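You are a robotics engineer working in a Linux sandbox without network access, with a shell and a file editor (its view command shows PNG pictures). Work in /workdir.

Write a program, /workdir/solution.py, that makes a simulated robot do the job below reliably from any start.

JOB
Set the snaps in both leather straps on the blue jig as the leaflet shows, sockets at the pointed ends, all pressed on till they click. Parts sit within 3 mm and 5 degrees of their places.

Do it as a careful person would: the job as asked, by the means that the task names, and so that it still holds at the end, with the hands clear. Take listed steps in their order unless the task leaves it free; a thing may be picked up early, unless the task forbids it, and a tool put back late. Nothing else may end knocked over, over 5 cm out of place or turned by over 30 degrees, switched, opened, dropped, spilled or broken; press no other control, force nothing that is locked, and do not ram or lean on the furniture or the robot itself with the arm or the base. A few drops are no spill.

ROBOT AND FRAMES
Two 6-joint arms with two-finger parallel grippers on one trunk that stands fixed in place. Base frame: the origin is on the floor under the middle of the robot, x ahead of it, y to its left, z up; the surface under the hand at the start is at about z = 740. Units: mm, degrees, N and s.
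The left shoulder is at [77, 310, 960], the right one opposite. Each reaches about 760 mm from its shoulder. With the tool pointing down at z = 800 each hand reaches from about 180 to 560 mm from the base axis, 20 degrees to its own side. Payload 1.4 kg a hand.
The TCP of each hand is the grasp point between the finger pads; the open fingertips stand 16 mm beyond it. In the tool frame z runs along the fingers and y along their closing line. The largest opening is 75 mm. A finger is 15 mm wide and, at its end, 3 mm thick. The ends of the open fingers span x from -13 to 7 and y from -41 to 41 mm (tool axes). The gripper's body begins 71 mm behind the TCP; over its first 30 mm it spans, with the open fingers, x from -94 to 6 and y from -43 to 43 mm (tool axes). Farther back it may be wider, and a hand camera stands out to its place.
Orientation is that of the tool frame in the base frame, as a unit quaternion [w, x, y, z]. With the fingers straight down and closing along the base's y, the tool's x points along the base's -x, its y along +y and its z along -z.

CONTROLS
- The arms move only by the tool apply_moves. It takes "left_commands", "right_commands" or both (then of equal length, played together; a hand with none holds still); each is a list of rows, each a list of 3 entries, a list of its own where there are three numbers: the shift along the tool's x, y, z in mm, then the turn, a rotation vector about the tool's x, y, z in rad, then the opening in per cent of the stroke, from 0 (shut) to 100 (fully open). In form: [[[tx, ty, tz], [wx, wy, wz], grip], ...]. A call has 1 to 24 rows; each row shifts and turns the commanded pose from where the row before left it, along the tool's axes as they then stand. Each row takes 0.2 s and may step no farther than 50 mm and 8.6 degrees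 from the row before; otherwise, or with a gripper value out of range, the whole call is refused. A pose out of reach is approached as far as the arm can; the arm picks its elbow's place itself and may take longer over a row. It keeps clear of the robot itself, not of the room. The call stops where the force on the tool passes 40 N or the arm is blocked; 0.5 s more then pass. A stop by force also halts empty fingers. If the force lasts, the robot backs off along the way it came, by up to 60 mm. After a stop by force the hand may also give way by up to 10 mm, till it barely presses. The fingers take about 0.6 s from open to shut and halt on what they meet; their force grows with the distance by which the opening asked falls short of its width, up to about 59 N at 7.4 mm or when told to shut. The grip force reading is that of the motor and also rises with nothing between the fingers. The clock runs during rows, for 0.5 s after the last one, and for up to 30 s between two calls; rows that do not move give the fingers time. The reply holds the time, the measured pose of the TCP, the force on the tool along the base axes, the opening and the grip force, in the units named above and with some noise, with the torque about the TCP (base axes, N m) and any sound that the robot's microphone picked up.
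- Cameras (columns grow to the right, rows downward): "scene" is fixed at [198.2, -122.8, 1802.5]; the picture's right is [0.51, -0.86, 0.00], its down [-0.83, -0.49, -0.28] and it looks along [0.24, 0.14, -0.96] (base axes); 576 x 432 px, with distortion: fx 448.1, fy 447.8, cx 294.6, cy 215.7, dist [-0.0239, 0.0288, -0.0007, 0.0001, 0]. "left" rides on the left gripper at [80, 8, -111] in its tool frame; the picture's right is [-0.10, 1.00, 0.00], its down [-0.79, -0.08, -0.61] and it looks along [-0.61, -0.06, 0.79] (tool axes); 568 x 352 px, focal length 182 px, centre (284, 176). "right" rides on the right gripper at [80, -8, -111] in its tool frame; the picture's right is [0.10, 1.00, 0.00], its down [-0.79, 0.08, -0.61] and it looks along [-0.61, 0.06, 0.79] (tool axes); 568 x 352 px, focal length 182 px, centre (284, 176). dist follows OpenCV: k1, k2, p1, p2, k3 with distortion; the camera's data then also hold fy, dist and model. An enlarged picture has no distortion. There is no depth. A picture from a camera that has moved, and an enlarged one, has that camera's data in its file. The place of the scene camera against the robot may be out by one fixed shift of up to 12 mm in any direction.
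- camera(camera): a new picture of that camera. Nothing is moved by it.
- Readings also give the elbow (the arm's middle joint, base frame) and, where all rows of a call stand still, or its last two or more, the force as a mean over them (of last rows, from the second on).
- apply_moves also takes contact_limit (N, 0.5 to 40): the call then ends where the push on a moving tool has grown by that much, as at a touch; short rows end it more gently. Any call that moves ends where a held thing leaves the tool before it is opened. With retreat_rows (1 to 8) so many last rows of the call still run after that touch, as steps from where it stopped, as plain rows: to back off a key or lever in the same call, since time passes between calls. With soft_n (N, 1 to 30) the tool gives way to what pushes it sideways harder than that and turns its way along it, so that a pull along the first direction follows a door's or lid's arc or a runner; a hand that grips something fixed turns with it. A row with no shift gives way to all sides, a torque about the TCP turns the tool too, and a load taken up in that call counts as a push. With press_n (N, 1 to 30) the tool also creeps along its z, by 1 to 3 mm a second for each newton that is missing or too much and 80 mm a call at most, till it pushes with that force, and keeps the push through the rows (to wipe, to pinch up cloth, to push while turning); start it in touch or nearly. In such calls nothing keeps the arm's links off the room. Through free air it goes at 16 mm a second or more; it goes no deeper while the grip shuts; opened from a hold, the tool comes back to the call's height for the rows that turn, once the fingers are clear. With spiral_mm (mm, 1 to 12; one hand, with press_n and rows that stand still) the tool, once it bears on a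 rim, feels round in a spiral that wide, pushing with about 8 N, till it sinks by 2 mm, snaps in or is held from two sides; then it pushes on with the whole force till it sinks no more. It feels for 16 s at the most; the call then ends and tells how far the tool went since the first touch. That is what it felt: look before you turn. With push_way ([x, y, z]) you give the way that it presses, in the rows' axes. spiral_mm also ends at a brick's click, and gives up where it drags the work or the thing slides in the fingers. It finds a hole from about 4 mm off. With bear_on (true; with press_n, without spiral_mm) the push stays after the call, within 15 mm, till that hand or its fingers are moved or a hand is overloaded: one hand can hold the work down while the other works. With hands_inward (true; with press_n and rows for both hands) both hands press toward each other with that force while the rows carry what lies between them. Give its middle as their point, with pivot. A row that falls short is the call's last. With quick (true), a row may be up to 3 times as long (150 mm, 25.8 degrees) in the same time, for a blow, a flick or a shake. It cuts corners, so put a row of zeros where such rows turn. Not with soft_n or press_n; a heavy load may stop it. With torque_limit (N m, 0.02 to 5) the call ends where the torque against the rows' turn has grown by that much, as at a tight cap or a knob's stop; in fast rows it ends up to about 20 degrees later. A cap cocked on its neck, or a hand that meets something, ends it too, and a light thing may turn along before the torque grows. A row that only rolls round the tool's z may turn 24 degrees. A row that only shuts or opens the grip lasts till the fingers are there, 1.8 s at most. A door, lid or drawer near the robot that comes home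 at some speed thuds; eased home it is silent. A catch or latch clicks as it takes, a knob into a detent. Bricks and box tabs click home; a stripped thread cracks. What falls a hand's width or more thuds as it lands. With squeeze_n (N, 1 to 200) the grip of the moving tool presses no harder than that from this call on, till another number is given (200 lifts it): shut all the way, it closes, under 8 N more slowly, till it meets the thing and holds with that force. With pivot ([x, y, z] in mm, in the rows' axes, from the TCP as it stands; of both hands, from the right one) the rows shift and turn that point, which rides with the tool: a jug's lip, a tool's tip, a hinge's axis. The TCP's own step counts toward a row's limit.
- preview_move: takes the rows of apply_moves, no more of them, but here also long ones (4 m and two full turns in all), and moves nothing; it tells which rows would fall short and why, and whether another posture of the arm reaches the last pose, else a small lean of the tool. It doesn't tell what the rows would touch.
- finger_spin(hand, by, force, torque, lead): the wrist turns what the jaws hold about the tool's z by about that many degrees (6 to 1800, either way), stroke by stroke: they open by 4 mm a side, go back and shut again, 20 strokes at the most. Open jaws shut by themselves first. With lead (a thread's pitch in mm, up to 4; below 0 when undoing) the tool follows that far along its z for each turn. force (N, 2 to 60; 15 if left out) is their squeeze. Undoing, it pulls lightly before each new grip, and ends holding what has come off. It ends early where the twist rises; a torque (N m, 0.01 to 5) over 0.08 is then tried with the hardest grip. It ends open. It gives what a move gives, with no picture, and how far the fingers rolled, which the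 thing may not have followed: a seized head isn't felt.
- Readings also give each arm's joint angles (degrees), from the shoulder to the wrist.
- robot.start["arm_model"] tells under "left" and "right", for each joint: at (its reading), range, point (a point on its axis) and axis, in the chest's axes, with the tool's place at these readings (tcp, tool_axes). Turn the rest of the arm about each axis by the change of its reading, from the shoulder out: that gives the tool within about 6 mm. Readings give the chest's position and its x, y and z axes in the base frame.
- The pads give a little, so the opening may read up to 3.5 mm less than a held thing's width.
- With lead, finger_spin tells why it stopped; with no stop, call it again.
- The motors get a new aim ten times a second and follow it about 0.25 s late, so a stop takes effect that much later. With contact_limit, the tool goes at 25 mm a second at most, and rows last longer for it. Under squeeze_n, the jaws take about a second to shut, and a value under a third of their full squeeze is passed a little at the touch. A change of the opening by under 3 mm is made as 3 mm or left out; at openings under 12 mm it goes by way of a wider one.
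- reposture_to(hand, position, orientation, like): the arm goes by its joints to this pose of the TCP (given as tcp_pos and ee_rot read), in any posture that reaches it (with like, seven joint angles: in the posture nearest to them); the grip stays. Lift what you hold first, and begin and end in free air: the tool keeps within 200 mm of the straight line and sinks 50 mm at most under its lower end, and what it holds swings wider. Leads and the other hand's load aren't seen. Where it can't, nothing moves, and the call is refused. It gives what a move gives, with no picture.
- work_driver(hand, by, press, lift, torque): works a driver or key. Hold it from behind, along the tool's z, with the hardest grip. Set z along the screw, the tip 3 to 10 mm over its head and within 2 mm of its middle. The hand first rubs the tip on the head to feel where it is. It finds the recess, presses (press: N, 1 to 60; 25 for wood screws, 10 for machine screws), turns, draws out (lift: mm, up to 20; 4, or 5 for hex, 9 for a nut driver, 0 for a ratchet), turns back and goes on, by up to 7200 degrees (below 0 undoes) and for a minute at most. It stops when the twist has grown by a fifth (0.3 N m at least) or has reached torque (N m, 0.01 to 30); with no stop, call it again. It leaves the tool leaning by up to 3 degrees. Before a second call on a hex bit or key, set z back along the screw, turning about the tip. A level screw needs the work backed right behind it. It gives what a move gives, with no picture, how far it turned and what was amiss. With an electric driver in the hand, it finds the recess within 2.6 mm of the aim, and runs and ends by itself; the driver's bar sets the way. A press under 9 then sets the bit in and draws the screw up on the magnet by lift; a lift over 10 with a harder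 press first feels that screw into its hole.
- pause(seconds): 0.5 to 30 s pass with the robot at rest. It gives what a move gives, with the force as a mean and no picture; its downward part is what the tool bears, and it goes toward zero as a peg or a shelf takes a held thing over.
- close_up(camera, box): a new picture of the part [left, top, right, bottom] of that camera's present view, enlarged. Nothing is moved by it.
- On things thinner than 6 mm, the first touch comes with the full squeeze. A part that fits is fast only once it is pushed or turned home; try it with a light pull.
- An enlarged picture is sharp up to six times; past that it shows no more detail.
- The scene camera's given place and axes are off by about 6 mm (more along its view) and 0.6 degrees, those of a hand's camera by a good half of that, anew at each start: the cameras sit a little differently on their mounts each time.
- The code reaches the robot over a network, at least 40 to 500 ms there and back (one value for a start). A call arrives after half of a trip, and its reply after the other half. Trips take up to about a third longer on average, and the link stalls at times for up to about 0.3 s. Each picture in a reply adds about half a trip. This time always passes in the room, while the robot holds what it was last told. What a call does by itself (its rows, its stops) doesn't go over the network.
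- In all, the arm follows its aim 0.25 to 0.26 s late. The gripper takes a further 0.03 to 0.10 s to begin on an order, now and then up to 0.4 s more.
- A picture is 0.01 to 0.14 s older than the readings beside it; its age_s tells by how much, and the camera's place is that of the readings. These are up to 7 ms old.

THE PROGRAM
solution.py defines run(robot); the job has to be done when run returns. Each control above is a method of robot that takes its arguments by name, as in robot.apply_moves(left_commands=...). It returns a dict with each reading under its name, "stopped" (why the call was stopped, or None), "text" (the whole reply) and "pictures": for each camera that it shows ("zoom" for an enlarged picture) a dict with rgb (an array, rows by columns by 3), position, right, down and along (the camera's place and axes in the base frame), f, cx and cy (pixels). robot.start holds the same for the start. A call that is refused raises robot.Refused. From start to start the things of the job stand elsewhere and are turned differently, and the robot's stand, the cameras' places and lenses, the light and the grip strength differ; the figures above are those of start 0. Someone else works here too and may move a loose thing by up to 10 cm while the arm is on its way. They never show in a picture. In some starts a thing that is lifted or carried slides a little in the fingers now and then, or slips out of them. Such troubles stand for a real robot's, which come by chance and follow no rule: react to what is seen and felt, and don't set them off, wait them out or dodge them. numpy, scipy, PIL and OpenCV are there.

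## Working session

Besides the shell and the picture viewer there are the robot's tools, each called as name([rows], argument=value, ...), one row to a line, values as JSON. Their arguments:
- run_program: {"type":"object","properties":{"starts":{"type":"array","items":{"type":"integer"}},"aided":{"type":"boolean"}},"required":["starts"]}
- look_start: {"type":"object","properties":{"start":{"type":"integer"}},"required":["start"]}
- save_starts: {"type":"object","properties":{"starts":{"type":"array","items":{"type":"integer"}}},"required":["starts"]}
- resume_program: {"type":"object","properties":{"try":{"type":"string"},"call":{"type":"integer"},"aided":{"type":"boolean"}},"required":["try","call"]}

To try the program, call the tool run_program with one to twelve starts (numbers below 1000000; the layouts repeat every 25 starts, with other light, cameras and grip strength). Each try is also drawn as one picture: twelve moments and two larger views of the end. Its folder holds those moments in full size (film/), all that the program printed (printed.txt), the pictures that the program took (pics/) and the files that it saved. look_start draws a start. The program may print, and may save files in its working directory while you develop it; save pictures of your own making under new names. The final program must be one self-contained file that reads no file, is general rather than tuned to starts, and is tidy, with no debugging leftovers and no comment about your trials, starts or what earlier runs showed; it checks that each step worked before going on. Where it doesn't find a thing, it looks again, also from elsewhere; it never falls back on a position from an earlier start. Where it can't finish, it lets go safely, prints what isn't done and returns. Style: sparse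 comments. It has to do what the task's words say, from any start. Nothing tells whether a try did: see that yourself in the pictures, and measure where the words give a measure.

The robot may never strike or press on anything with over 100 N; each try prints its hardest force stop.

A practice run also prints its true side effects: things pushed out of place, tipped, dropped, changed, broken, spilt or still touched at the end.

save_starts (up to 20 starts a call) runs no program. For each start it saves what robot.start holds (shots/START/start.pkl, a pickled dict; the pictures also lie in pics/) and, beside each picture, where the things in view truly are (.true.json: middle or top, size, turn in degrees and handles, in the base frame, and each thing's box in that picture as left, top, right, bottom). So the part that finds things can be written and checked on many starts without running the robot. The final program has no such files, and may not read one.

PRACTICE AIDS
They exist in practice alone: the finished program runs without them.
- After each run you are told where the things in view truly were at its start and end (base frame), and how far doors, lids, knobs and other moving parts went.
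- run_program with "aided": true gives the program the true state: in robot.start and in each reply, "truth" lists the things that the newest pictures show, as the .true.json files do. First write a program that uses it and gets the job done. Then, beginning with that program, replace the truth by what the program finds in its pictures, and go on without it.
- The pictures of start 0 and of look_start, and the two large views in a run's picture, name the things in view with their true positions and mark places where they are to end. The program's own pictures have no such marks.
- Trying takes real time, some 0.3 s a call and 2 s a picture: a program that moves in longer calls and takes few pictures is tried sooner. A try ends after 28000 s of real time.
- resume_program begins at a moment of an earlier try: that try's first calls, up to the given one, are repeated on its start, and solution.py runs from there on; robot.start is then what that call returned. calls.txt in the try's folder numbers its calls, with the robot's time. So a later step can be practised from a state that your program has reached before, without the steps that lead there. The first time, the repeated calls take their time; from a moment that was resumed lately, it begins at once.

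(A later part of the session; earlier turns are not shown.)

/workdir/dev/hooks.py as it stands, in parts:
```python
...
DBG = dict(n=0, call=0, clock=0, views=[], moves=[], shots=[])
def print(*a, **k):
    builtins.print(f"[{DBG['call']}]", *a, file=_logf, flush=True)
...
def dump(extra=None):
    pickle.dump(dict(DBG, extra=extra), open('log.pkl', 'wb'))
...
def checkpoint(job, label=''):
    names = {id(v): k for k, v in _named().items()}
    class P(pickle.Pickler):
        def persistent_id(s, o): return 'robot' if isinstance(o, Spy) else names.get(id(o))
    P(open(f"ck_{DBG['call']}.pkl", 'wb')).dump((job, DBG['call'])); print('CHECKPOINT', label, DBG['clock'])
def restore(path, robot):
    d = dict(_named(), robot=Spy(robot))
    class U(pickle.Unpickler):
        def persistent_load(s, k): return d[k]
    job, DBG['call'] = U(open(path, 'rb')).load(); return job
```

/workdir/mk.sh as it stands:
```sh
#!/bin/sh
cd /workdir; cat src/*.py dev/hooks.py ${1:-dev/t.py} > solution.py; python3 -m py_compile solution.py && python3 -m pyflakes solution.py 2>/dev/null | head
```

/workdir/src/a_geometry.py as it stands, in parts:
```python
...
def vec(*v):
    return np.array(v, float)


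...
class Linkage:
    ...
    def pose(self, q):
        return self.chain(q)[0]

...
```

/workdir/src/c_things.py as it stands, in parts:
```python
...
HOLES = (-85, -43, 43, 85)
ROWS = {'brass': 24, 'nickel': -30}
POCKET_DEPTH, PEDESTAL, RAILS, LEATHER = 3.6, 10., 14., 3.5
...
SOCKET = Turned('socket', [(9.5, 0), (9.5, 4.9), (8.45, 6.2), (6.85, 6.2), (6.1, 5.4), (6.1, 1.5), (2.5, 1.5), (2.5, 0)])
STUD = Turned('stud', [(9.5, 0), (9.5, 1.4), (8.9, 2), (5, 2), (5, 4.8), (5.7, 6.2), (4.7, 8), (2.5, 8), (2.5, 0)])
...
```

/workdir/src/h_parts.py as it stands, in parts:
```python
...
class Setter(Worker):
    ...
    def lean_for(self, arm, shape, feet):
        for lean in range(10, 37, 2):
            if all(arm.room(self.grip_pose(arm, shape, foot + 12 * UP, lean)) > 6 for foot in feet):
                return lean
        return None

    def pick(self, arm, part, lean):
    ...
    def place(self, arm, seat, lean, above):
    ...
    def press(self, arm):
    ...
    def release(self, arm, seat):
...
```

```bash
cd /workdir && cat src/f_scene.py src/g_job.py src/h_parts.py
```

```text
# ---------------------------------------------------------------- what is where

class Scene:
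    def __init__(self, robot):
        self.belief = Belief()
        self.arms = [Arm(robot, hand, self.belief) for hand in ('left', 'right')]
        self.jig, self.rack, self.boards, self.parts, self.straps = None, None, [], [], {}

    @property
    def landmarks(self):
        return list(self.belief.origin)

    @property
    def loose(self):
        return [*self.parts, *self.straps.values()]

    def obstacles(self, but=None):
        boxes = [(thing.pose, *block) for thing in self.landmarks if thing is not but for block in thing.shape.blocks]
        return boxes + [(self.rack, *block) for block in RACK if self.rack]

    def screens(self, thing, pose=None):
        """Bodies that may hide some of a thing's edges."""
        pose = pose or thing.pose
        return [(pose * other.local)(other.shape.corners) if other.base is thing else other.corners
                for other in self.loose if other is not thing]

    def search(self, arm, picture, thing, radius, count):
        """Fits of a flat thing wherever its colours show within radius of its expected place."""
        shape, expected = thing.shape, thing.pose
        for guess in islice(sweep(picture, shape, expected.p[2], expected.p, radius), count):
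            fits = []
            for start in (guess, guess * flat((shape.outline[:, 0].min() + shape.outline[:, 0].max(), 0, 0), 180)):
                doubt = self.belief.doubt(arm, Thing(shape, start)) + Belief.RESTING + Belief.ADRIFT
                pose, _, share = fit_edges(picture, shape.edges, start, doubt, self.screens(thing, start), slack=8)
                alike = abs(wrap(pose.yaw - expected.yaw)) < 90
                fits.append(((share or 0) + .05 * alike * (shape is BOARD), pose))
            yield max(fits, key=lambda fit: fit[0])

    def register(self, arm, picture, thing, seek, start=None):
        """Fits a landmark in the picture; with seek also where it is far from its expected place."""
        doubt, edges = self.belief.doubt(arm, thing), thing.shape.edges
        pose, after, share = fit_edges(picture, edges, thing.pose, doubt, self.screens(thing, start), start, 2 if start else 0)
        if seek and (share or 0) < .7:
            for fits, found in self.search(arm, picture, thing, 130, 2):
                if fits > max((share or 0) + .1, .55):
                    way = thing.pose.twist_to(found)
                    if way @ np.linalg.solve(doubt, way) > 60:
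                        self.belief.unsettle(thing)
                    pose, after, share = fit_edges(picture, edges, thing.pose, self.belief.doubt(arm, thing),
                                                   self.screens(thing, found), found, 2)
                    break
        if (share or 0) < (.45 if seek or start else .7):
            return False
        self.belief.learn(arm, thing, pose, after)
        picture.pose = arm.pose * arm.mount
        return True

    def look(self, arm, needed=None):
        """A wide picture, by which the arm finds its true pose against the landmarks in view."""
        self.belief.age(arm)
        picture = arm.picture()
        near = sorted(self.landmarks, key=lambda thing: (thing is not needed, norm(thing.pose.p - arm.pose.p)))
        for thing in near:
            if thing is needed or thing.shape.height > 5 and (thing is near[0] or norm((thing.pose.p - arm.pose.p)[:2]) < 220):
                if not self.register(arm, picture, thing, thing is near[0]) and thing is needed:
                    return None
        return picture

    def discover(self, arm, picture, shape, around, radius, least=.7):
        """Landmarks of this shape that the picture shows and that are not yet known."""
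        for share, pose in self.search(arm, picture, Thing(shape, Pose(around)), radius, 3):
            if share > least and all(norm(pose.p - known.pose.p) > 105 for known in self.landmarks if known.shape is shape):
                thing = Thing(shape, flat((*pose.p[:2], around[2]), pose.yaw))
                self.belief.add_landmark(thing)
                if self.register(arm, picture, thing, False, pose):
                    yield thing
                else:
                    self.belief.forget(thing)

    def match(self, picture, part, pose, reach):
        others = [other.corners for other in self.loose if other is not part and other.pose.p[2] > pose.p[2] + 5]
        return match_shape(picture, part.shape.edges(pose.inv(picture.pose.p)), pose, reach, others)

    def spot(self, arm, part, reach=4.):
        """Where a part's foot is, from an enlarged picture; None if it is not near its expected place."""
        pose = part.pose
        picture = arm.picture(np.clip(norm(pose.p - (arm.pose * arm.mount).p) / 36, 1.5, 6), pose.p + 4 * UP)
        uv, score = self.match(picture, part, pose, reach)
        if score < .15:
            return None
        ray = picture.ray(uv)
        return picture.pose.p + ray * (pose.p[2] - picture.pose.p[2]) / ray[2]

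    def spot_held(self, arm):
        """Brings the held part's place in the fingers up to date; gives how far it was off, or None."""
        part = arm.load
        pose, foot = part.pose, self.spot(arm, part)
        if foot is None:
            return None
        part.put(Pose(foot, pose.R), arm)
        return norm(foot - pose.p)

    def fit_held(self, arm, picture, doubt):
        """The same for a held strap, with a doubt about the grasp point in the strap's axes; gives the share that fits."""
        strap, carry = arm.load, np.eye(6)
        carry[:3, 3:] = -cross_matrix(strap.pose.p - arm.pose([0, 0, 14]))
        carry = carry @ block_diag(strap.pose.R, strap.pose.R)
        pose, _, share = fit_edges(picture, strap.shape.edges, strap.pose, carry @ doubt @ carry.T)
        if (share or 0) > .3:
            strap.put(pose, arm)
        return share or 0

    def stock(self, arm, board):
        """How yellow a board's parts are, and which of them stands where on it."""
        picture = arm.picture(2., board.pose.p + PEDESTAL * UP)
        layouts = []
        for way in (1, -1):
            places = [(shape, board.pose * Pose((way * x, way * y, PEDESTAL)))
                      for x, top in zip((-75, -25, 25, 75), (SOCKET, STUD) * 2) for shape, y in ((CAP, -26), (top, 26))]
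            score = sum(match_shape(picture, shape.edges(place.inv(picture.pose.p)), place, 1.5)[1] for shape, place in places)
            layouts.append((score, places))
        places = max(layouts, key=lambda layout: layout[0])[1]
        on_parts = picture.free > picture.without([place(shape.corners) for shape, place in places])
        level = np.log(picture.rgb[on_parts] + 8)
        return np.median(level[:, 1] - level[:, 2]), [Thing(shape, place, board) for shape, place in places]


# ---------------------------------------------------------------- getting about

CARRY = TABLE + 62


class Worker:
    def __init__(self, robot):
        self.scene = Scene(robot)
        self.arms, self.active = self.scene.arms, None

    def park(self, arm):
        arm.rise(CARRY + 30)
        arm.travel(Pose((250, 380 * arm.side, 880), attitude(20 * arm.side, 0)))

    def take_up(self, arm):
        """Lets this arm work, with the other one out of its way."""
        if self.active not in (None, arm):
            self.park(self.active)
        self.active = arm

    def nearest(self, X):
        return min(self.arms, key=lambda arm: arm.distance(X))

    def overlook(self, arm, X, back=60., height=130.):
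        """Brings the hand to where its camera sees a point clear of the fingers."""
        self.take_up(arm)
        arm.rise(CARRY)
        toward = arm.outward(X)
        lean = np.clip((arm.distance(X) - 440) / 6, 10, 35)
        arm.travel(Pose(X - heading(toward) * back + height * UP, attitude(toward, lean)))

    def survey(self):
        scene = self.scene
        for arm in self.arms:
            self.park(arm)
        for arm in self.arms:
            for x, y in ((250, 340), (230, 260), (260, 200)):
                arm.travel(Pose((x, y * arm.side, 845), attitude(10 * arm.side, 0)))
                if arm.calibrate():
                    break
            else:
                raise Trouble(f'the {arm.hand} fingertips are not seen')
        for x, y, toward, lean in ((330, 230, -12, 28), (330, 350, 15, 25), (380, 90, -25, 22)):
            for arm in self.arms:
                self.take_up(arm)
                arm.grip = 20
                arm.travel(Pose((x, y * arm.side, 990), attitude(toward * arm.side, lean)))
                picture = scene.look(arm)
                scene.jig = scene.jig or next(scene.discover(arm, picture, JIG, vec(480, 0, TABLE + JIG.height), 400), None)
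                scene.boards += scene.discover(arm, picture, BOARD, vec(480, 0, TABLE + BOARD.height), 520)
            if scene.jig and len(scene.boards) >= 2:
                break
        else:
            raise Trouble('the jig and the two boards with the parts are not all found')
        stocks = []
        for board in sorted(scene.boards, key=lambda board: board.pose.p[1]):
            arm = self.nearest(board.pose.p)
            self.overlook(arm, board.pose.p, 10, 110)
            scene.look(arm, board)
            stocks.append(scene.stock(arm, board))
        for metal, (_, parts) in zip(('nickel', 'brass'), sorted(stocks, key=lambda stock: stock[0])):
            scene.parts += [Thing(part.shape, part.pose, part.base, metal) for part in parts]
        self.find_straps()

    def find_straps(self):
        scene, level = self.scene, TABLE + RAILS + LEATHER
        for y in (0, -110, 110, -220, 220):
            around = vec(660, y, level)
            arm = self.nearest(around)
            self.overlook(arm, around, 90, 170)
            picture = scene.look(arm)
            for metal, shape in STRAPS.items():
                if metal not in scene.straps and (metal == 'brass' or 'brass' in scene.straps):
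                    near = (around, 220) if metal == 'brass' else (scene.straps['brass'].pose([0, 64, 0]), 30)
                    for strap in islice(scene.discover(arm, picture, shape, *near, least=.45), 1):
                        scene.straps[metal] = strap
            if len(scene.straps) == 2:
                scene.rack = scene.straps['brass'].pose
                return
        raise Trouble('the straps are not found')


# ---------------------------------------------------------------- caps, sockets and studs

# For each kind of part: its width where it is gripped, and the height of the fingertips over its foot.
GRIPS = {CAP: (4.5, 6.5), SOCKET: (19., 2.), STUD: (11.4, 3.6)}


class Setter(Worker):
    def grip_pose(self, arm, shape, foot, lean):
        R = attitude(arm.outward(foot), lean)
        return Pose(foot + GRIPS[shape][1] * UP - R @ [np.clip(lean / 4, -2.5, 3), 0, 16], R)

    def lean_for(self, arm, shape, feet):
        for lean in range(10, 37, 2):
            if all(arm.room(self.grip_pose(arm, shape, foot + 12 * UP, lean)) > 6 for foot in feet):
                return lean
        return None

    def pick(self, arm, part, lean):
        scene, width = self.scene, GRIPS[part.shape][0]
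        self.take_up(arm)
        arm.rise(CARRY)
        arm.grip = width + 14
        goal = lambda: self.grip_pose(arm, part.shape, part.pose.p, lean)
        arm.travel(goal() + 40 * UP)
        for height, within in ((14, 2.), (4, .8)):
            scene.look(arm, part.base)
            foot = scene.spot(arm, part)
            if foot is None:
                raise Trouble(f'the {part.name} is not where it was')
            part.put(Pose(foot), part.base)
            arm.settle(goal() + height * UP, within, sink=2)
        arm.settle(goal(), 1., tries=4)
        scene.look(arm, part.base)
        arm.set_grip(0, squeeze_n=30 if part.shape is CAP else 200)
        print('gripped', part.name, arm.opening, arm.pose.p - goal().p)
        part.put(part.pose, arm)
        arm.load = part
        arm.rise(arm.pose.p[2] + 25)
        print('in hand', scene.spot_held(arm), arm.opening)

    def place_pose(self, arm, foot, lean):
        R = attitude(arm.outward(foot), lean)
        return Pose(foot - R @ arm.load.local.p, R)

    def place(self, arm, seat, lean, above):
        scene, part = self.scene, arm.load
        goal = lambda: self.place_pose(arm, scene.jig.pose(seat), lean)
        arm.rise(CARRY)
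        arm.travel(goal() + 45 * UP)
        scene.look(arm, scene.jig)
        print('in hand', scene.spot_held(arm), arm.opening)
        arm.settle(goal() + (above + 13) * UP, 1.5, sink=2)
        scene.look(arm, scene.jig)
        if part.shape is not CAP:
            foot = scene.spot(arm, Thing(POST, scene.jig.pose * Pose(seat)), 2.5)
            print('post', None if foot is None else scene.jig.pose.inv(foot) - seat)
        arm.settle(goal() + (above + 3.5) * UP, .7, sink=1.2)
        scene.look(arm, scene.jig)
        arm.settle(goal() + (above + 2) * UP, .5, sink=2, tries=4)
        print('over', arm.pose.p - goal().p)
        arm.lower(goal())
        print(' down', arm.pose.p - goal().p, arm.force, arm.bearing_down)
        scene.look(arm, scene.jig)
        print(' true', arm.pose.p - goal().p, scene.spot_held(arm))

    def press(self, arm):
        rest, start = arm.aim, arm.pose
        for force in (4, 8, 12, 16, 20, 24, 28):
            ok = arm.send([arm.loaded(rest, -force * UP, arm.load.pose.p)])
            way = start.twist_to(arm.pose)
            print(' press', force, ok, arm.force, way[:3], np.degrees(way[3:]), arm.opening)
            if 'click' in arm.text or not ok:
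                break
        self.scene.look(arm, self.scene.jig)
        print(' pressed', self.scene.jig.pose.inv(arm.load.pose.p), self.scene.spot_held(arm))
        if ok:
            arm.send([rest])

    def release(self, arm, seat):
        scene, part = self.scene, arm.load
        arm.set_grip(arm.opening + 9)
        arm.load = None
        part.put(scene.jig.pose * Pose(seat), scene.jig)
        arm.rise(arm.pose.p[2] + 25)
        scene.look(arm, scene.jig)
        foot = scene.spot(arm, part)
        print('seated', None if foot is None else scene.jig.pose.inv(foot) - seat)
```

```bash
cd /workdir && cat src/i_straps.py dev/hooks.py dev/t.py dev/id.py dev/lib.py mont.py
```

```text
# ---------------------------------------------------------------- the straps

PINCH_OPENING, EDGE_OPENING = 24., 44.


def pinch(along, flip, lean, cant):
    """In a strap's frame, on its rails: the open hand with one finger under the near edge and one above."""
    R = attitude(flip, lean, cant * np.cos(np.radians(flip)))
    up = R[:, 1] * np.sign(R[2, 1])
    lowest = min((R @ [x, 0, 16])[2] for x in (-5, 7)) - up[2] * (PINCH_OPENING / 2 + 3)
    p = vec(along - (R @ [0, 0, 10])[0], 0, 3 - RAILS - LEATHER - lowest)
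    p[1] = ((vec(along, -16, -LEATHER) - p) @ up + PINCH_OPENING / 2 - 2) / up[1]
    return Pose(p, R)


def edge_grip(along, flip, lean):
    """In a strap's frame, on the table: the fingertips on either side of it."""
    R = attitude(flip, lean)
    return Pose(vec(along, 0, -LEATHER) - R @ [6 * np.sign(lean), 0, 16], R)


class Layer(Setter):
    def plan_pinch(self, strap):
        obstacles, points, plans = self.scene.obstacles(strap), skin(PINCH_OPENING), []
        for along, flip, lean, cant in product((-95, -40, -20, 0, 20, 35, 88), (0, 180), range(-20, 31, 10), (45, 50, 55)):
            tool = strap.pose * pinch(along, flip, lean, cant)
            for arm in self.arms:
                room = arm.linkage.room(tool)
                if room > 5:
                    merit = min(room / 3, clearance(tool(points), obstacles), 7) - abs(along) / 100 - abs(lean) / 50
                    plans.append((merit, arm, (along, flip, lean, cant)))
        return sorted(plans, key=lambda plan: -plan[0])

    def plan_laying(self, seat):
        """Grips in which a hand can lay a strap on its posts, best first, each with the tilt that it takes."""
        plans = []
        for along, flip, lean, tilt in product((-64, -20, 0, 15, 64), (0, 180), range(-20, 36, 5), (0, -4, 4, -8, 8)):
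            tool = seat * Pose(15 * UP, about(0, tilt)) * edge_grip(along, flip, lean)
            for arm in self.arms:
                room = arm.linkage.room(tool)
                if room > 5:
                    merit = min(room, 18) / 3 - abs(along + 10 * np.cos(np.radians(flip))) / 30 - abs(lean - 8) / 12 - abs(tilt) / 4
                    plans.append((merit, arm, (along, flip, lean), tilt))
        return sorted(plans, key=lambda plan: -plan[0])

    def free_places(self, strap):
        obstacles = self.scene.obstacles(strap)
        body = vec(*product(np.linspace(-125, 108, 16), (-16, 16), [0]))
        for x, y, yaw in product(range(240, 481, 20), range(-280, 281, 35), range(0, 360, 15)):
            place = flat((x, y, TABLE + LEATHER), yaw)
            X = place(body)
            if X[:, 0].min() > 215 and clearance(X, obstacles) > 28:
                yield place

    def plan_strap(self, strap, seat):
        """A pinch on the rails, a free place on the table, and a grip there that can lay the strap on the jig."""
        obstacles, places = self.scene.obstacles(strap), list(self.free_places(strap))
        for (_, first, pinched), (_, second, gripped, tilt) in product(self.plan_pinch(strap)[:40:4], self.plan_laying(seat)[:24:4]):
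            steps = [(first, Pose((0, 0, RAILS)) * pinch(*pinched), skin(PINCH_OPENING)), (second, edge_grip(*gripped), skin(EDGE_OPENING))]
            rooms = [min(arm.linkage.room(place * grip + lift * UP) for arm, grip, _ in steps for lift in (0, 50)) for place in places]
            for i in np.argsort(rooms)[::-1][:30]:
                if rooms[i] > 12 and all(clearance((places[i] * grip)(points), obstacles) > 15 for _, grip, points in steps):
                    print('plan', first.hand, pinched, second.hand, gripped, tilt, places[i].p, places[i].yaw, rooms[i])
                    return first, pinched, places[i], second, gripped, tilt
        raise Trouble(f'there is no way to bring the {strap.name} to the jig')

    def take_from_rails(self, arm, strap, pinched):
        scene, grip = self.scene, pinch(*pinched)
        self.take_up(arm)
        arm.rise(CARRY + 20)
        arm.grip = PINCH_OPENING
        back = vec(0, -np.sin(np.radians(pinched[3])), np.cos(np.radians(pinched[3])))
        goal = lambda standoff: strap.pose * (grip + back * standoff)
        arm.travel(goal(40) + 35 * UP)
        for standoff in (32, 16, 0):
            if not scene.look(arm, strap):
                raise Trouble(f'the {strap.name} is not seen')
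            arm.settle(goal(standoff), 1.2, sink=1.2, turn=1.5)
        scene.look(arm, strap)
        print('pinch at', arm.pose.p - goal(0).p, np.degrees(goal(0).twist_to(arm.pose)[3:]))
        scene.belief.forget(strap)
        level, arm.grip = strap.pose, 0
        arm.send([arm.aim + k * (8 * UP - 2 * level.R[:, 1]) for k in (.3, .6, 1, 1.3, 1.6)], squeeze_n=200)
        arm.set_grip(0)
        arm.rise(arm.pose.p[2] + 30)
        tilted = Pose(R=about(0, pinched[3] - 90))
        reach = (vec(pinched[0], -16, -LEATHER / 2) - grip.p) @ back
        edge = grip.p + back * reach
        local = Pose((0, *edge[1:])) * tilted * Pose((0, 16, LEATHER / 2))
        strap.put(arm.pose * grip.inv * local, arm)
        arm.load, before = strap, strap.local
        share = scene.fit_held(arm, arm.picture(), spread((3, 5, .5), (5, 1, 4)))
        print('pinched', arm.opening, share, (before.inv * strap.local).p, np.degrees(unspin((before.inv * strap.local).R)))

    def put_on_table(self, arm, place, tilt):
        scene, strap = self.scene, arm.load
        far = Pose((0, 16, -LEATHER))
        goal = place * far * Pose(R=about(0, tilt)) * far.inv * strap.local.inv
        arm.rise(CARRY + 20)
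        arm.travel(goal + 55 * UP)
        scene.look(arm)
        arm.settle(goal + 10 * UP, 3, sink=3, turn=1.5)
        arm.lower(goal, 9)
        print('on table', arm.pose.p - goal.p, arm.force)
        arm.picture()
        arm.set_grip(16)
        arm.load = None
        arm.picture()
        away = -place.R[:, 1]
        arm.send([arm.aim + (away * d + h * UP) for d, h in ((8, 4), (16, 9), (24, 14), (32, 20), (40, 30), (45, 60))])
        strap.put(place)
        scene.belief.add_landmark(strap)

    def take_from_table(self, arm, strap, gripped):
        scene = self.scene
        self.take_up(arm)
        arm.rise(CARRY + 20)
        arm.grip = EDGE_OPENING
        goal = lambda: strap.pose * edge_grip(*gripped)
        arm.travel(goal() + 70 * UP)
        for height in (30, 10, 4):
            if not scene.look(arm, strap):
                raise Trouble(f'the {strap.name} is not seen')
            arm.settle(goal() + height * UP, 1.5, sink=1.5, turn=.6)
        arm.lower(goal(), 4, 4)
        scene.look(arm, strap)
        print('edge at', arm.pose.p - goal().p, np.degrees(goal().twist_to(arm.pose)[3:]), arm.force)
        arm.set_grip(0, squeeze_n=200)
        scene.look(arm, strap)
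        scene.belief.forget(strap)
        strap.put(strap.pose, arm)
        arm.load, before = strap, strap.local
        arm.rise(arm.pose.p[2] + 40)
        share = scene.fit_held(arm, arm.picture(), spread((1, 1, .7), (1.5, 1.5, 1)))
        print('edge grip', arm.opening, share, (before.inv * strap.local).p, np.degrees(unspin((before.inv * strap.local).R)))
        print('   in tool', strap.local.p, np.degrees(unspin(edge_grip(*gripped).R @ strap.local.R)))

    def lay(self, arm, seat, tilt):
        scene, strap = self.scene, arm.load
        goal = lambda: scene.jig.pose * seat * Pose(R=about(0, tilt)) * strap.local.inv
        arm.rise(CARRY + 10)
        arm.travel(goal() + 50 * UP)
        for height, within, turn in ((26, 1.5, .5), (15, .7, .25), (13, .5, .25)):
            picture, before = scene.look(arm, scene.jig), strap.local
            share = scene.fit_held(arm, picture, spread((.7, .5, .5), (.7, .7, .5)))
            print('   held', share, (before.inv * strap.local).p, np.degrees(unspin((before.inv * strap.local).R)))
            arm.settle(goal() + height * UP, within, sink=1.5, turn=turn)
        arm.picture(2., strap.pose.p)
        print('over', arm.pose.p - goal().p, np.degrees(goal().twist_to(arm.pose)[3:]))
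        arm.lower(goal())
        picture = scene.look(arm, scene.jig)
        scene.fit_held(arm, picture, spread((.7, .5, .5), (1, 1, .5)))
        print('laid', arm.pose.p - goal().p, np.degrees(goal().twist_to(arm.pose)[3:]), arm.force)
        arm.picture(2., strap.pose.p)
        arm.set_grip(40)
        arm.load = None
        strap.put(scene.jig.pose * seat, scene.jig)
        arm.rise(CARRY + 20)
        scene.look(arm, scene.jig)

    def move_strap(self, metal):
        scene, strap = self.scene, self.scene.straps[metal]
        seat = Pose((0, ROWS[metal], LEATHER + .25))
        first, pinched, place, second, gripped, tilt = self.plan_strap(strap, scene.jig.pose * seat)
        self.take_from_rails(first, strap, pinched)
        self.put_on_table(first, place, pinched[3] - 90)
        self.take_from_table(second, strap, gripped)
        self.lay(second, seat, tilt)


class Job(Layer):
    pass


# dev hooks
import builtins, os, pickle, time
np.set_printoptions(precision=2, suppress=True, linewidth=200)
_logf = open('log.txt', 'w'); os.makedirs('dbg', exist_ok=True)
DBG = dict(n=0, call=0, clock=0, views=[], moves=[], shots=[])
def print(*a, **k):
    builtins.print(f"[{DBG['call']}]", *a, file=_logf, flush=True)
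class Spy:
    def __init__(s, r): s.r = r; s.start = r.start; s.Refused = r.Refused
    def __getattr__(s, name):
        def f(**k):
            r = getattr(s.r, name)(**k); DBG['call'] += 1; DBG['clock'] = r.get('clock', DBG['clock'])
            if r.get('truth'): DBG['truth'] = r['truth']
            odd = [l for l in r['text'].split('\n') if l and not l.startswith(('left_', 'right_', 'chest', 'clock', 'stops so far')) and 'joints allow' not in l]
            if odd and not r.get('pictures'): print('  >>', name, odd)
            return r
        return f
def _overlay(pic, uv, name, crop=None):
    k = 2 if crop else 1.5
    im = cv2.resize((255 * (np.clip(pic.rgb[..., ::-1], 0, 255) / 255.) ** .7).astype(np.uint8), None, fx=k, fy=k, interpolation=cv2.INTER_CUBIC)
    for u in uv:
        if abs(u).max() < 3000: cv2.circle(im, tuple(int(round(((x + .5) * k - .5) * 16)) for x in u), 10, (0, 0, 255) if crop else (0, 255, 0), -1, cv2.LINE_AA, 4)
    if crop and len(uv):
        c = np.clip((uv.mean(0) * k).astype(int), 190, np.array(im.shape[1::-1]) - 190); im = im[c[1] - 190:c[1] + 190, c[0] - 190:c[0] + 190].copy()
    cv2.putText(im, name, (3, 12), 0, .45, (0, 255, 255), 1)
    cv2.imwrite(f"dbg/{DBG['call']:04d}_{DBG['n'] % 100:02d}_{name.split()[0]}.jpg", im); DBG['n'] += 1
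_match = Scene.match
def match(self, picture, part, pose, reach, *a, **k):
    uv, score = _match(self, picture, part, pose, reach, *a, **k)
    pts = picture.project(pose, part.shape.edges(pose.inv(picture.pose.p)))[1]
    d = (uv - picture.pixel(pose.p)) if uv is not None else np.zeros(2)
    _overlay(picture, pts + d, f"{part.shape.name} {DBG['call']} {score:.2f} {d / picture.scale(pose.p)}", True)
    DBG['shots'].append(dict(call=DBG['call'], name=part.name, held=isinstance(part.base, Arm), pose=(pose.p, pose.R), cam=(picture.pose.p, picture.pose.R), f=picture.f, c=picture.centre, uv=uv, score=score))
    return uv, score
Scene.match = match
_register = Scene.register
def register(self, arm, picture, thing, seek, start=None):
    before = arm.pose.inv * thing.pose
    ok = _register(self, arm, picture, thing, seek, start)
    after = arm.pose.inv * thing.pose
    d = (thing.pose * before.inv).twist_to(thing.pose * after.inv)
    if seek or ok: print('   reg', arm.hand[0], thing.name, ok, '%.2f' % (DBG['share'] or 0), np.r_[d[:3], np.degrees(d[3:])])
    if ok: DBG['views'].append(dict(call=DBG['call'], hand=arm.hand, thing=thing.name, read=(arm.read.p, arm.read.R), aim=(arm.aim.p, arm.aim.R), rel=(after.p, after.R), pose=(thing.pose.p, thing.pose.R), mount=(arm.mount.p, arm.mount.R), w=arm.opening, seek=seek))
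    if seek and not ok: _overlay(picture, picture.project(thing.pose, thing.shape.edges)[1], f"FAIL{thing.name} {DBG['call']}")
    return ok
Scene.register = register
_send = Arm.send
def send(self, aims, **o):
    ok = _send(self, aims, **o)
    DBG['moves'].append(dict(call=DBG['call'], hand=self.hand, read=(self.read.p, self.read.R), aim=(self.aim.p, self.aim.R), f=self.force, w=self.opening, ok=ok))
    return ok
Arm.send = send
_settle = Arm.settle
def settle(self, goal, *a, **k):
    c = DBG['call']; ok = _settle(self, goal, *a, **k)
    print('   settle', ok, DBG['call'] - c, self.pose.p - goal.p)
    return ok
Arm.settle = settle
def dump(extra=None):
    pickle.dump(dict(DBG, extra=extra), open('log.pkl', 'wb'))
_fit = fit_edges
def fit_edges(*a, **k):
    r = _fit(*a, **k); DBG['share'] = r[2]; return r
_fit_held = Scene.fit_held
def fit_held(self, arm, picture, doubt):
    share = _fit_held(self, arm, picture, doubt); s = arm.load
    DBG['views'].append(dict(call=DBG['call'], hand=arm.hand, thing=s.name, held=True, rel=(s.local.p, s.local.R), mount=(arm.mount.p, arm.mount.R), w=arm.opening, seek=False))
    return share
Scene.fit_held = fit_held
def _named():
    d = {k: v for k, v in globals().items() if isinstance(v, (Slab, Turned)) or isinstance(v, type) and v.__module__ == Pose.__module__}
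    d.update({'strap ' + k: v for k, v in STRAPS.items()}); return d
def checkpoint(job, label=''):
    names = {id(v): k for k, v in _named().items()}
    class P(pickle.Pickler):
        def persistent_id(s, o): return 'robot' if isinstance(o, Spy) else names.get(id(o))
    P(open(f"ck_{DBG['call']}.pkl", 'wb')).dump((job, DBG['call'])); print('CHECKPOINT', label, DBG['clock'])
def restore(path, robot):
    d = dict(_named(), robot=Spy(robot))
    class U(pickle.Unpickler):
        def persistent_load(s, k): return d[k]
    job, DBG['call'] = U(open(path, 'rb')).load(); return job
def caps(job):
    scene = job.scene
    for metal, arm in zip(ROWS, job.arms):
        for part, x in zip([p for p in scene.parts if p.metal == metal and p.shape is CAP], HOLES):
            seat = vec(x, ROWS[metal], -POCKET_DEPTH)
            lean = job.lean_for(arm, CAP, [part.pose.p, scene.jig.pose(seat)])
            print('====', part.name, x, lean, DBG['clock'])
            if lean is None: continue
            job.pick(arm, part, lean); job.place(arm, seat, lean, POCKET_DEPTH); job.release(arm, seat)
def run(robot):
    job = Job(Spy(robot)); scene = job.scene
    try:
        job.survey()
        print([(t.name, t.pose.p, round(t.pose.yaw, 1)) for t in scene.landmarks]); checkpoint(job, 'survey')
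        caps(job); checkpoint(job, 'caps')
        for metal in ROWS:
            job.move_strap(metal); checkpoint(job, metal)
        job.park(job.active)
    finally:
        dump()
def run(robot):
    job = Job(Spy(robot)); arm = job.arms[0]; L = arm.linkage; rec = []
    def note(tag, r=None):
        rec.append((tag, L.joints(arm.aim), L.joints(arm.read), arm.read.p, arm.aim.p, arm.force, arm.text))
    note('start')
    job.park(arm); note('park')
    goal = Pose((480, 100, 860), attitude(-25, 15))
    arm.travel(goal); note('travel')
    x, y, z, w = Rotation.from_matrix(goal.R).as_quat()
    r = arm.robot.reposture_to(hand='left', position=goal.p.tolist(), orientation=[w, x, y, z], like=[float(v) for v in re.findall(r'-?[\d.]+', re.search(r'left_joint angles: (.*)', arm.text).group(1))])
    arm.note(r); arm.aim = goal; note('reposture')
    arm.send([arm.aim]); note('still')
    q0 = L.joints(goal); C = L.pose(q0).inv * goal
    tri = lambda t: 2 * abs(2 * ((t - .25) % 1) - 1) - 1
    amp, per = vec(.7, 2.2, 2, 2, 1.5, 1.5), vec(40, 64, 52, 48, 44, 36)
    for k in range(130):
        arm.send([L.pose(q0 + amp * tri(k / per)) * C]); note('step')
        if k % 10 == 5:
            arm.note(arm.robot.pause(seconds=1.5)); note('wait')
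    for j in range(6):
        arm.send([L.pose(q0 - 3 * np.eye(6)[j] * (1, 1, 1, 1, 1, 1)) * C]); note('jump')
        for k in range(1, 16):
            arm.send([L.pose(q0 + (k * (.12 if j == 0 else .25) - 3) * np.eye(6)[j]) * C]); note('single')
    pickle.dump(rec, open('rec.pkl', 'wb'))
import re
import sys,pickle,glob,json,time; sys.path.insert(0,'/workdir')
from mont import mont
for _f in sorted(glob.glob('/workdir/src/*.py')): exec(compile(open(_f).read(),_f,'exec'))
np.set_printoptions(precision=2,suppress=True,linewidth=200)
def overlay(pic,items,scale=2,gamma=.7):
    im=cv2.resize((255*(np.clip(pic.rgb[...,::-1],0,255)/255.)**gamma).astype(np.uint8),None,fx=scale,fy=scale,interpolation=cv2.INTER_CUBIC)
    for uv,col in items:
        for u in np.atleast_2d(uv):
            if abs(u).max()<3000: cv2.circle(im,tuple(int(round(((x+.5)*scale-.5)*16)) for x in u),12,col,-1,cv2.LINE_AA,4)
    return im
def reading(S,h):
    w,x,y,z=S[h+'_ee_rot']; return Pose(S[h+'_tcp_pos'],Rotation.from_quat([x,y,z,w]).as_matrix())
_PF={}
def picfile(run,call):
    if run not in _PF:
        calls=[int(l.split()[0]) for l in open(run+'/calls.txt') if l.split() and l.split()[-1] in ('camera','close_up')]
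        files=sorted([f for f in glob.glob(run+'/pics/*.png') if int(f.split('/')[-1].split('_')[0])>0],key=lambda f:int(f.split('/')[-1].split('_')[0]))
        _PF[run]=dict(zip(calls[::-1],files[::-1]))
    return _PF[run][call]
def loadpic(run,call,pose,screens=()):
    f=picfile(run,call)
    c=json.load(open(f[:-4]+'.json')); c['rgb']=cv2.imread(f)[...,::-1].copy(); return Picture(c,pose,screens)
def plot(series,name='tmp/a.png',W=1700,H=190):
    ims=[]
    for title,curves in series:
        im=np.full((H,W,3),255,np.uint8); X=np.concatenate([c[0] for c in curves]); Y=np.concatenate([c[1] for c in curves])
        x0,x1,y0,y1=X.min(),X.max(),min(Y.min(),0),max(Y.max(),0); f=lambda x,y:(int(40+(x-x0)/(x1-x0+1e-9)*(W-50)),int(H-10-(y-y0)/(y1-y0+1e-9)*(H-20)))
        cv2.line(im,f(x0,0),f(x1,0),(160,160,160))
        for y in (y0,y1): cv2.putText(im,'%.2f'%y,(0,f(x0,y)[1]+4),0,.38,(0,0,0))
        for x in np.linspace(x0,x1,11): cv2.putText(im,'%.0f'%x,(f(x,0)[0]-8,H-1),0,.35,(0,0,0))
        for (x,y,*st),col in zip(curves,((200,0,0),(0,0,220),(0,150,0),(150,0,150))):
            P=[f(a,b) for a,b in zip(x,y)]
            if not st: cv2.polylines(im,[np.array(P,np.int32)],False,col,1,cv2.LINE_AA)
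            for p in P: cv2.circle(im,p,2,col,-1)
        cv2.putText(im,title,(60,14),0,.45,(0,0,0)); ims.append(im)
    cv2.imwrite(name,np.vstack(ims))
def residuals(pic,pose,edges,screens=(),scale=3,gamma=.7,reach=3):
    X,uv,ac,st=pic.project(pose,edges); k=sample(pic.without(screens),uv,0)>0; uv,ac,st=uv[k],ac[k],st[k]
    gap,cl=nearest_edges(pic,uv,ac,st,reach); ok=(abs(gap)<.8)&(cl>.4)
    im=overlay(pic,[(uv[ok],(0,255,0)),(uv[~ok&(cl>.4)],(0,0,255)),(uv[cl<=.4],(255,0,255))],scale,gamma)
    for u,g,a,c in zip(uv,gap,ac,cl):
        if c>.4: cv2.line(im,tuple(((u+.5)*scale-.5).round().astype(int).tolist()),tuple(((u+g*a*3+.5)*scale-.5).round().astype(int).tolist()),(0,255,255),1)
    return im
import sys, cv2, numpy as np
def mont(files, out, cols=2, scale=1.0, label=True):
    ims=[cv2.imread(f) if isinstance(f,str) else f for f in files]
    ims=[cv2.resize(i,None,fx=scale,fy=scale,interpolation=cv2.INTER_AREA if scale<1 else cv2.INTER_CUBIC) for i in ims]
    h=max(i.shape[0] for i in ims); w=max(i.shape[1] for i in ims)
    rows=(len(ims)+cols-1)//cols
    M=np.zeros((rows*h,cols*w,3),np.uint8)
    for k,i in enumerate(ims):
        r,c=divmod(k,cols); M[r*h:r*h+i.shape[0],c*w:c*w+i.shape[1]]=i
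        if label and isinstance(files[k],str): cv2.putText(M,files[k].split('/')[-1][:-4],(c*w+3,r*h+12),0,0.4,(0,255,255),1)
    cv2.imwrite(out,M)
if __name__=='__main__':
    mont(sys.argv[4:],sys.argv[1],int(sys.argv[2]),float(sys.argv[3]))
```

```bash
cd /workdir && cat > dev/t2.py <<'EOF'
def run(robot):
    job = restore('/workdir/runs/012_start9/ck_601.pkl', robot); scene = job.scene
    try:
        n = 0
        for metal, arm in zip(ROWS, job.arms):
            for shape, xs in ((SOCKET, HOLES[:2]), (STUD, HOLES[2:])):
                for part, x in zip([p for p in scene.parts if p.metal == metal and p.shape is shape], xs):
                    seat = vec(x, ROWS[metal], LEATHER + .25)
                    lean = job.lean_for(arm, shape, [part.pose.p, scene.jig.pose(seat)])
                    print('====', part.name, x, lean, DBG['clock'])
                    if lean is None: continue
                    job.pick(arm, part, lean); job.place(arm, seat, lean, 6.8); checkpoint(job, 'placed'); job.press(arm); job.release(arm, seat)
            break
    finally:
        dump()
EOF
./mk.sh dev/t2.py; ls runs/012_start9; tail -5 runs/012_start9/calls.txt; ls start0/pics
```

```text
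calls.txt
ck_27.pkl
ck_410.pkl
ck_511.pkl
ck_601.pkl
dbg
film
film.png
log.pkl
log.txt
pics
printed.txt
solution.py
600 527.9 s apply_moves
601 528.0 s camera
602 529.3 s apply_moves
603 534.9 s apply_moves
604 536.0 s apply_moves
000_left.json
000_left.png
000_right.json
000_right.png
000_scene.json
000_scene.png
```

resume_program(try="012_start9", call=601)

```text
start 9: the program ran to its end; ended at 717 s after 242 calls; force stops 0; side effects: none; picture: runs/014_start9/film.png
truly, at the start (base frame, mm): snap jig middle [511.0, 50.0, 751.0], turned -90.0 degrees; brass snap cap middle [549.0, 429.0, 767.0], turned -115.0 degrees; brass snap cap middle [528.0, 383.0, 767.0], turned -115.0 degrees; brass snap cap middle [507.0, 338.0, 767.0], turned -115.0 degrees; brass snap cap middle [487.0, 292.0, 767.0], turned -115.0 degrees; brown leather strap middle [625.0, 78.0, 756.0], turned -95.0 degrees; nickel snap cap middle [516.0, -205.0, 767.0], turned -70.0 degrees; nickel snap cap middle [534.0, -252.0, 767.0], turned -70.0 degrees; nickel snap cap middle [551.0, -299.0, 767.0], turned -70.0 degrees; nickel snap cap middle [568.0, -345.0, 767.0], turned -70.0 degrees; black leather strap middle [689.0, 73.0, 756.0], turned -95.0 degrees; brass snap socket middle [555.0, 316.0, 763.0], turned -115.0 degrees; brass snap socket middle [596.0, 407.0, 763.0], turned -115.0 degrees; brass snap stud middle [534.0, 271.0, 764.0], turned -115.0 degrees; brass snap stud middle [575.0, 362.0, 764.0], turned -115.0 degrees; nickel snap socket middle [600.0, -280.0, 763.0], turned -70.0 degrees
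truly, at the end (base frame, mm): snap jig middle [511.0, 50.0, 751.0], turned -90.0 degrees; brass snap cap middle [534.0, 93.0, 759.0], turned -135.0 degrees; brass snap cap middle [535.0, 7.0, 759.0], turned -148.0 degrees; brass snap cap middle [536.0, -36.0, 759.0], turned -141.0 degrees; brown leather strap middle [534.0, 59.0, 758.0], turned -90.0 degrees; nickel snap cap middle [481.0, 6.0, 759.0], turned -34.0 degrees; nickel snap cap middle [481.0, -35.0, 759.0], turned -28.0 degrees; black leather strap middle [480.0, 58.0, 758.0], turned -90.0 degrees; brass snap socket middle [537.0, 92.0, 767.0], turned -134.0 degrees; brass snap socket middle [534.0, 135.0, 763.0], turned -139.0 degrees; brass snap stud middle [539.0, -38.0, 768.0], turned -146.0 degrees; brass snap stud middle [535.0, 7.0, 764.0], turned -145.0 degrees; nickel snap socket middle [600.0, -280.0, 763.0], turned -70.0 degrees; nickel snap socket middle [565.0, -187.0, 763.0], turned -70.0 degrees; nickel snap stud middle [617.0, -327.0, 764.0], turned -70.0 degrees; nickel snap stud middle [582.0, -234.0, 764.0], turned -70.0 degrees
```

```bash
cd /workdir && grep -v ' reg ' runs/014_start9/log.txt | cut -c1-220
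```

```text
[601] ==== brass socket -85 18 0
[608]    settle True 4 [ 0.77  0.43 -0.17]
[615]    settle True 5 [-0.33  0.29 -1.24]
[619]    settle False 4 [2.2  0.07 3.01]
[621] gripped brass socket 16.5 [3.9  1.64 3.  ]
[623] in hand 1.3079021173778906 16.5
[627] in hand 0.06938958505809355 16.5
[630]    settle True 3 [ 0.4  -0.33  1.3 ]
[632] post [ 0.51 -0.84  0.  ]
[634]    settle True 2 [-0.31  0.61 -0.45]
[636]    settle True 1 [ 0.07  0.29 -0.25]
[636] over [0.07 0.29 8.55]
[641]  down [ 1.51 -0.62  4.66] [ 0.3 -0.5  4.1] 6.699999999999932
[643]  true [ 1.88 -0.24  4.98] 0.008530825424424068
[643] CHECKPOINT placed 562.0
[644]  press 4 True [0.3 0.4 6.9] [-1.75 -0.89 -4.53] [-0.04  0.05  0.25] 16.5
[645]  press 8 True [-1.9  0.  10. ] [-1.74 -0.78 -5.33] [-0.12  0.18  0.23] 16.5
[646]  press 12 True [-2.7  0.9 15.3] [-1.69  0.51 -6.04] [-0.02  0.28  0.47] 16.5
[647]   >> apply_moves ['heard: snap']
[647]  press 16 True [-2.9  1.7 19.3] [-2.52 -0.38 -7.35] [-0.    0.39  0.47] 16.5
[648]  press 20 True [-2.5  0.5 23.6] [-3.22 -0.17 -8.77] [0.05 0.52 0.38] 16.5
[649]  press 24 True [-0.3 -0.3 26.1] [ -5.69  -0.03 -10.7 ] [0.17 1.07 0.36] 16.5
[650]  press 28 True [-3.4  1.7 28.4] [ -7.56   1.1  -16.16] [0.43 1.62 0.29] 16.5
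[652]  pressed [-85.72  17.99  -7.4 ] 0.7047097361042406
[657] seated [0.75 1.25 0.  ]
[657] ==== brass socket -43 12 573.1
[665]    settle True 4 [ 1.22 -0.28  1.17]
[674]    settle False 7 [-2.39  0.02 -3.82]
[678]    settle False 4 [2.08 0.34 1.55]
[680] gripped brass socket 16.5 [1.7  0.39 0.93]
[682] in hand 0.6174424604617493 16.5
[686] in hand 0.025526877613497836 16.5
[689]    settle True 3 [ 0.71 -1.13  0.83]
[691] post [ 0.32 -0.63  0.  ]
[696]    settle True 5 [-0.33  0.17  0.87]
[701]    settle False 4 [ 3.74 -2.16  3.2 ]
[701] over [ 3.74 -2.16 12.  ]
[702]  down [ 3.95 -1.95 11.62] [0.2 0.  0.4] 7.859785985356893
[704]  true [ 4.47 -1.77 11.65] 0.20430861155697966
[704] CHECKPOINT placed 608.6
[705]  press 4 True [-1.7  0.   3.5] [-3.15  1.17 -4.75] [ 0.21  0.77 -0.12] 16.5
[706]  press 8 True [ 3.9 -0.5 10.6] [-3.45  1.28 -5.24] [ 0.17  0.67 -0.12] 16.5
[707]  press 12 True [-3.8  1.4 10.9] [-3.64  1.26 -6.48] [ 0.38  0.97 -0.11] 16.5
[708]  press 16 True [ 3.3 -1.4 17. ] [-4.03  1.6  -6.94] [ 0.12  0.92 -0.13] 16.5
[709]  press 20 True [-1.1  0.9 19.5] [-4.75  1.01 -7.85] [ 0.16  1.03 -0.25] 16.5
[710]  press 24 True [-0.4  0.  22.7] [-4.41  0.96 -8.5 ] [ 0.46  1.31 -0.09] 16.5
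[711]  press 28 True [-1.6  0.5 27.1] [ -5.9    1.81 -10.61] [0.39 1.56 0.01] 16.5
[713]  pressed [-41.63  27.63  10.1 ] 0.04336714104639445
[718] seated None
[718] ==== brass stud 43 20 619.2
[725]    settle True 4 [0.55 0.95 1.69]
[729]    settle True 2 [ 0.68 -0.12  1.88]
[731]    settle True 2 [ 0.46  0.22 -0.23]
[733] gripped brass stud 9.2 [ 0.82 -0.28 -0.32]
[735] in hand 0.3720828083578346 9.2
[739] in hand 0.0035255212366463303 9.2
[741]    settle True 2 [-1.03 -0.91  0.17]
[743] post [-0.09 -0.68  0.  ]
[749]    settle True 6 [-0.52  0.11 -0.04]
[754]    settle False 4 [-0.27  0.26 -0.61]
[754] over [-0.27  0.26  8.19]
[757]  down [0.33 0.04 7.3 ] [-0.1  1.   2.6] 7.2000000000000455
[759]  true [-0.07  0.35  7.22] 0.1798343276410448
[759] CHECKPOINT placed 651.3
[760]  press 4 True [ 1.1 -1.4  8.6] [-0.39  0.34 -0.7 ] [ 0.01 -0.   -0.09] 9.2
[761]  press 8 True [ 2.8 -2.5  2.7] [-1.89  0.77 -2.69] [-0.03  0.25 -0.1 ] 9.2
[762]   >> apply_moves ['heard: snap']
[762]  press 12 True [-1.1  1.2 12.4] [-3.13  1.3  -6.82] [ 0.22  0.64 -0.11] 9.2
[763]  press 16 True [ 0.3  0.2 16.4] [-3.8   1.31 -7.43] [ 0.28  0.74 -0.21] 9.2
[764]  press 20 True [-4.4  1.9 20.4] [-4.81  1.77 -8.46] [ 0.53  1.04 -0.29] 9.2
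[765]  press 24 True [ 0.4  0.5 25.4] [ -6.3    2.82 -11.48] [ 0.72  1.33 -0.16] 9.2
[766]   >> apply_moves ['stopped in row 1 (left hand): the arm was blocked; the commanded pose is now the measured one']
[766]  press 28 False [ 2.4 -1.1  5. ] [-2.82 -0.04 -6.11] [ 0.1   0.57 -0.24] 9.2
[768]  pressed [41.81 22.41  5.11] 0.04447296683470097
[772] seated [-0.06 -0.64  0.  ]
[772] ==== brass stud 85 26 661.1
[781]    settle True 5 [-0.41 -0.22  1.97]
[790]    settle False 7 [ 1.72 -0.32 -1.86]
[794]    settle False 4 [-1.37  0.26 -0.77]
[796] gripped brass stud 9.2 [-1.13 -0.42  0.25]
[798] in hand 0.8171589826665012 9.2
[802] in hand 0.23322641318101955 9.2
[808]    settle True 6 [-1.12  0.33 -1.98]
[810] post [ 0.33 -0.65  0.  ]
[817]    settle False 7 [-1.51  0.78 -3.41]
[822]    settle False 4 [-1.11  0.77  0.69]
[822] over [-1.11  0.77  9.49]
[829]  down [ 1.63 -1.4   6.62] [ 1.  -0.8  5.3] 6.699999999999932
[831]  true [ 2.01 -1.73  7.51] 0.13780129633893148
[831] CHECKPOINT placed 707.5
[832]  press 4 True [ 2.4 -2.2  8. ] [-0.28 -0.02 -0.59] [ 0.01 -0.03 -0.14] 9.2
[833]  press 8 True [-3.5  3.1 10.8] [-0.33  0.98 -2.4 ] [ 0.11  0.31 -0.02] 9.2
[834]  press 12 True [-1.1  1.4 14.2] [-1.43  1.19 -3.02] [0.26 0.4  0.04] 9.2
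[835]  press 16 True [ 0.   0.3 20.6] [-2.32  0.65 -4.51] [0.33 0.38 0.17] 9.2
[836]  press 20 True [-1.5  1.6 22.3] [-4.93  2.04 -6.82] [0.66 0.88 0.09] 9.2
[837]   >> apply_moves ['stopped in row 1 (left hand): the arm was blocked; the commanded pose is now the measured one']
[837]  press 24 False [-0.6 -0.6  5.8] [ 1.33 -0.84 -0.95] [-0.61 -0.64  0.27] 9.2
[839]  pressed [87.36 27.23 10.85] 0.4004360372589822
[843] seated None
```

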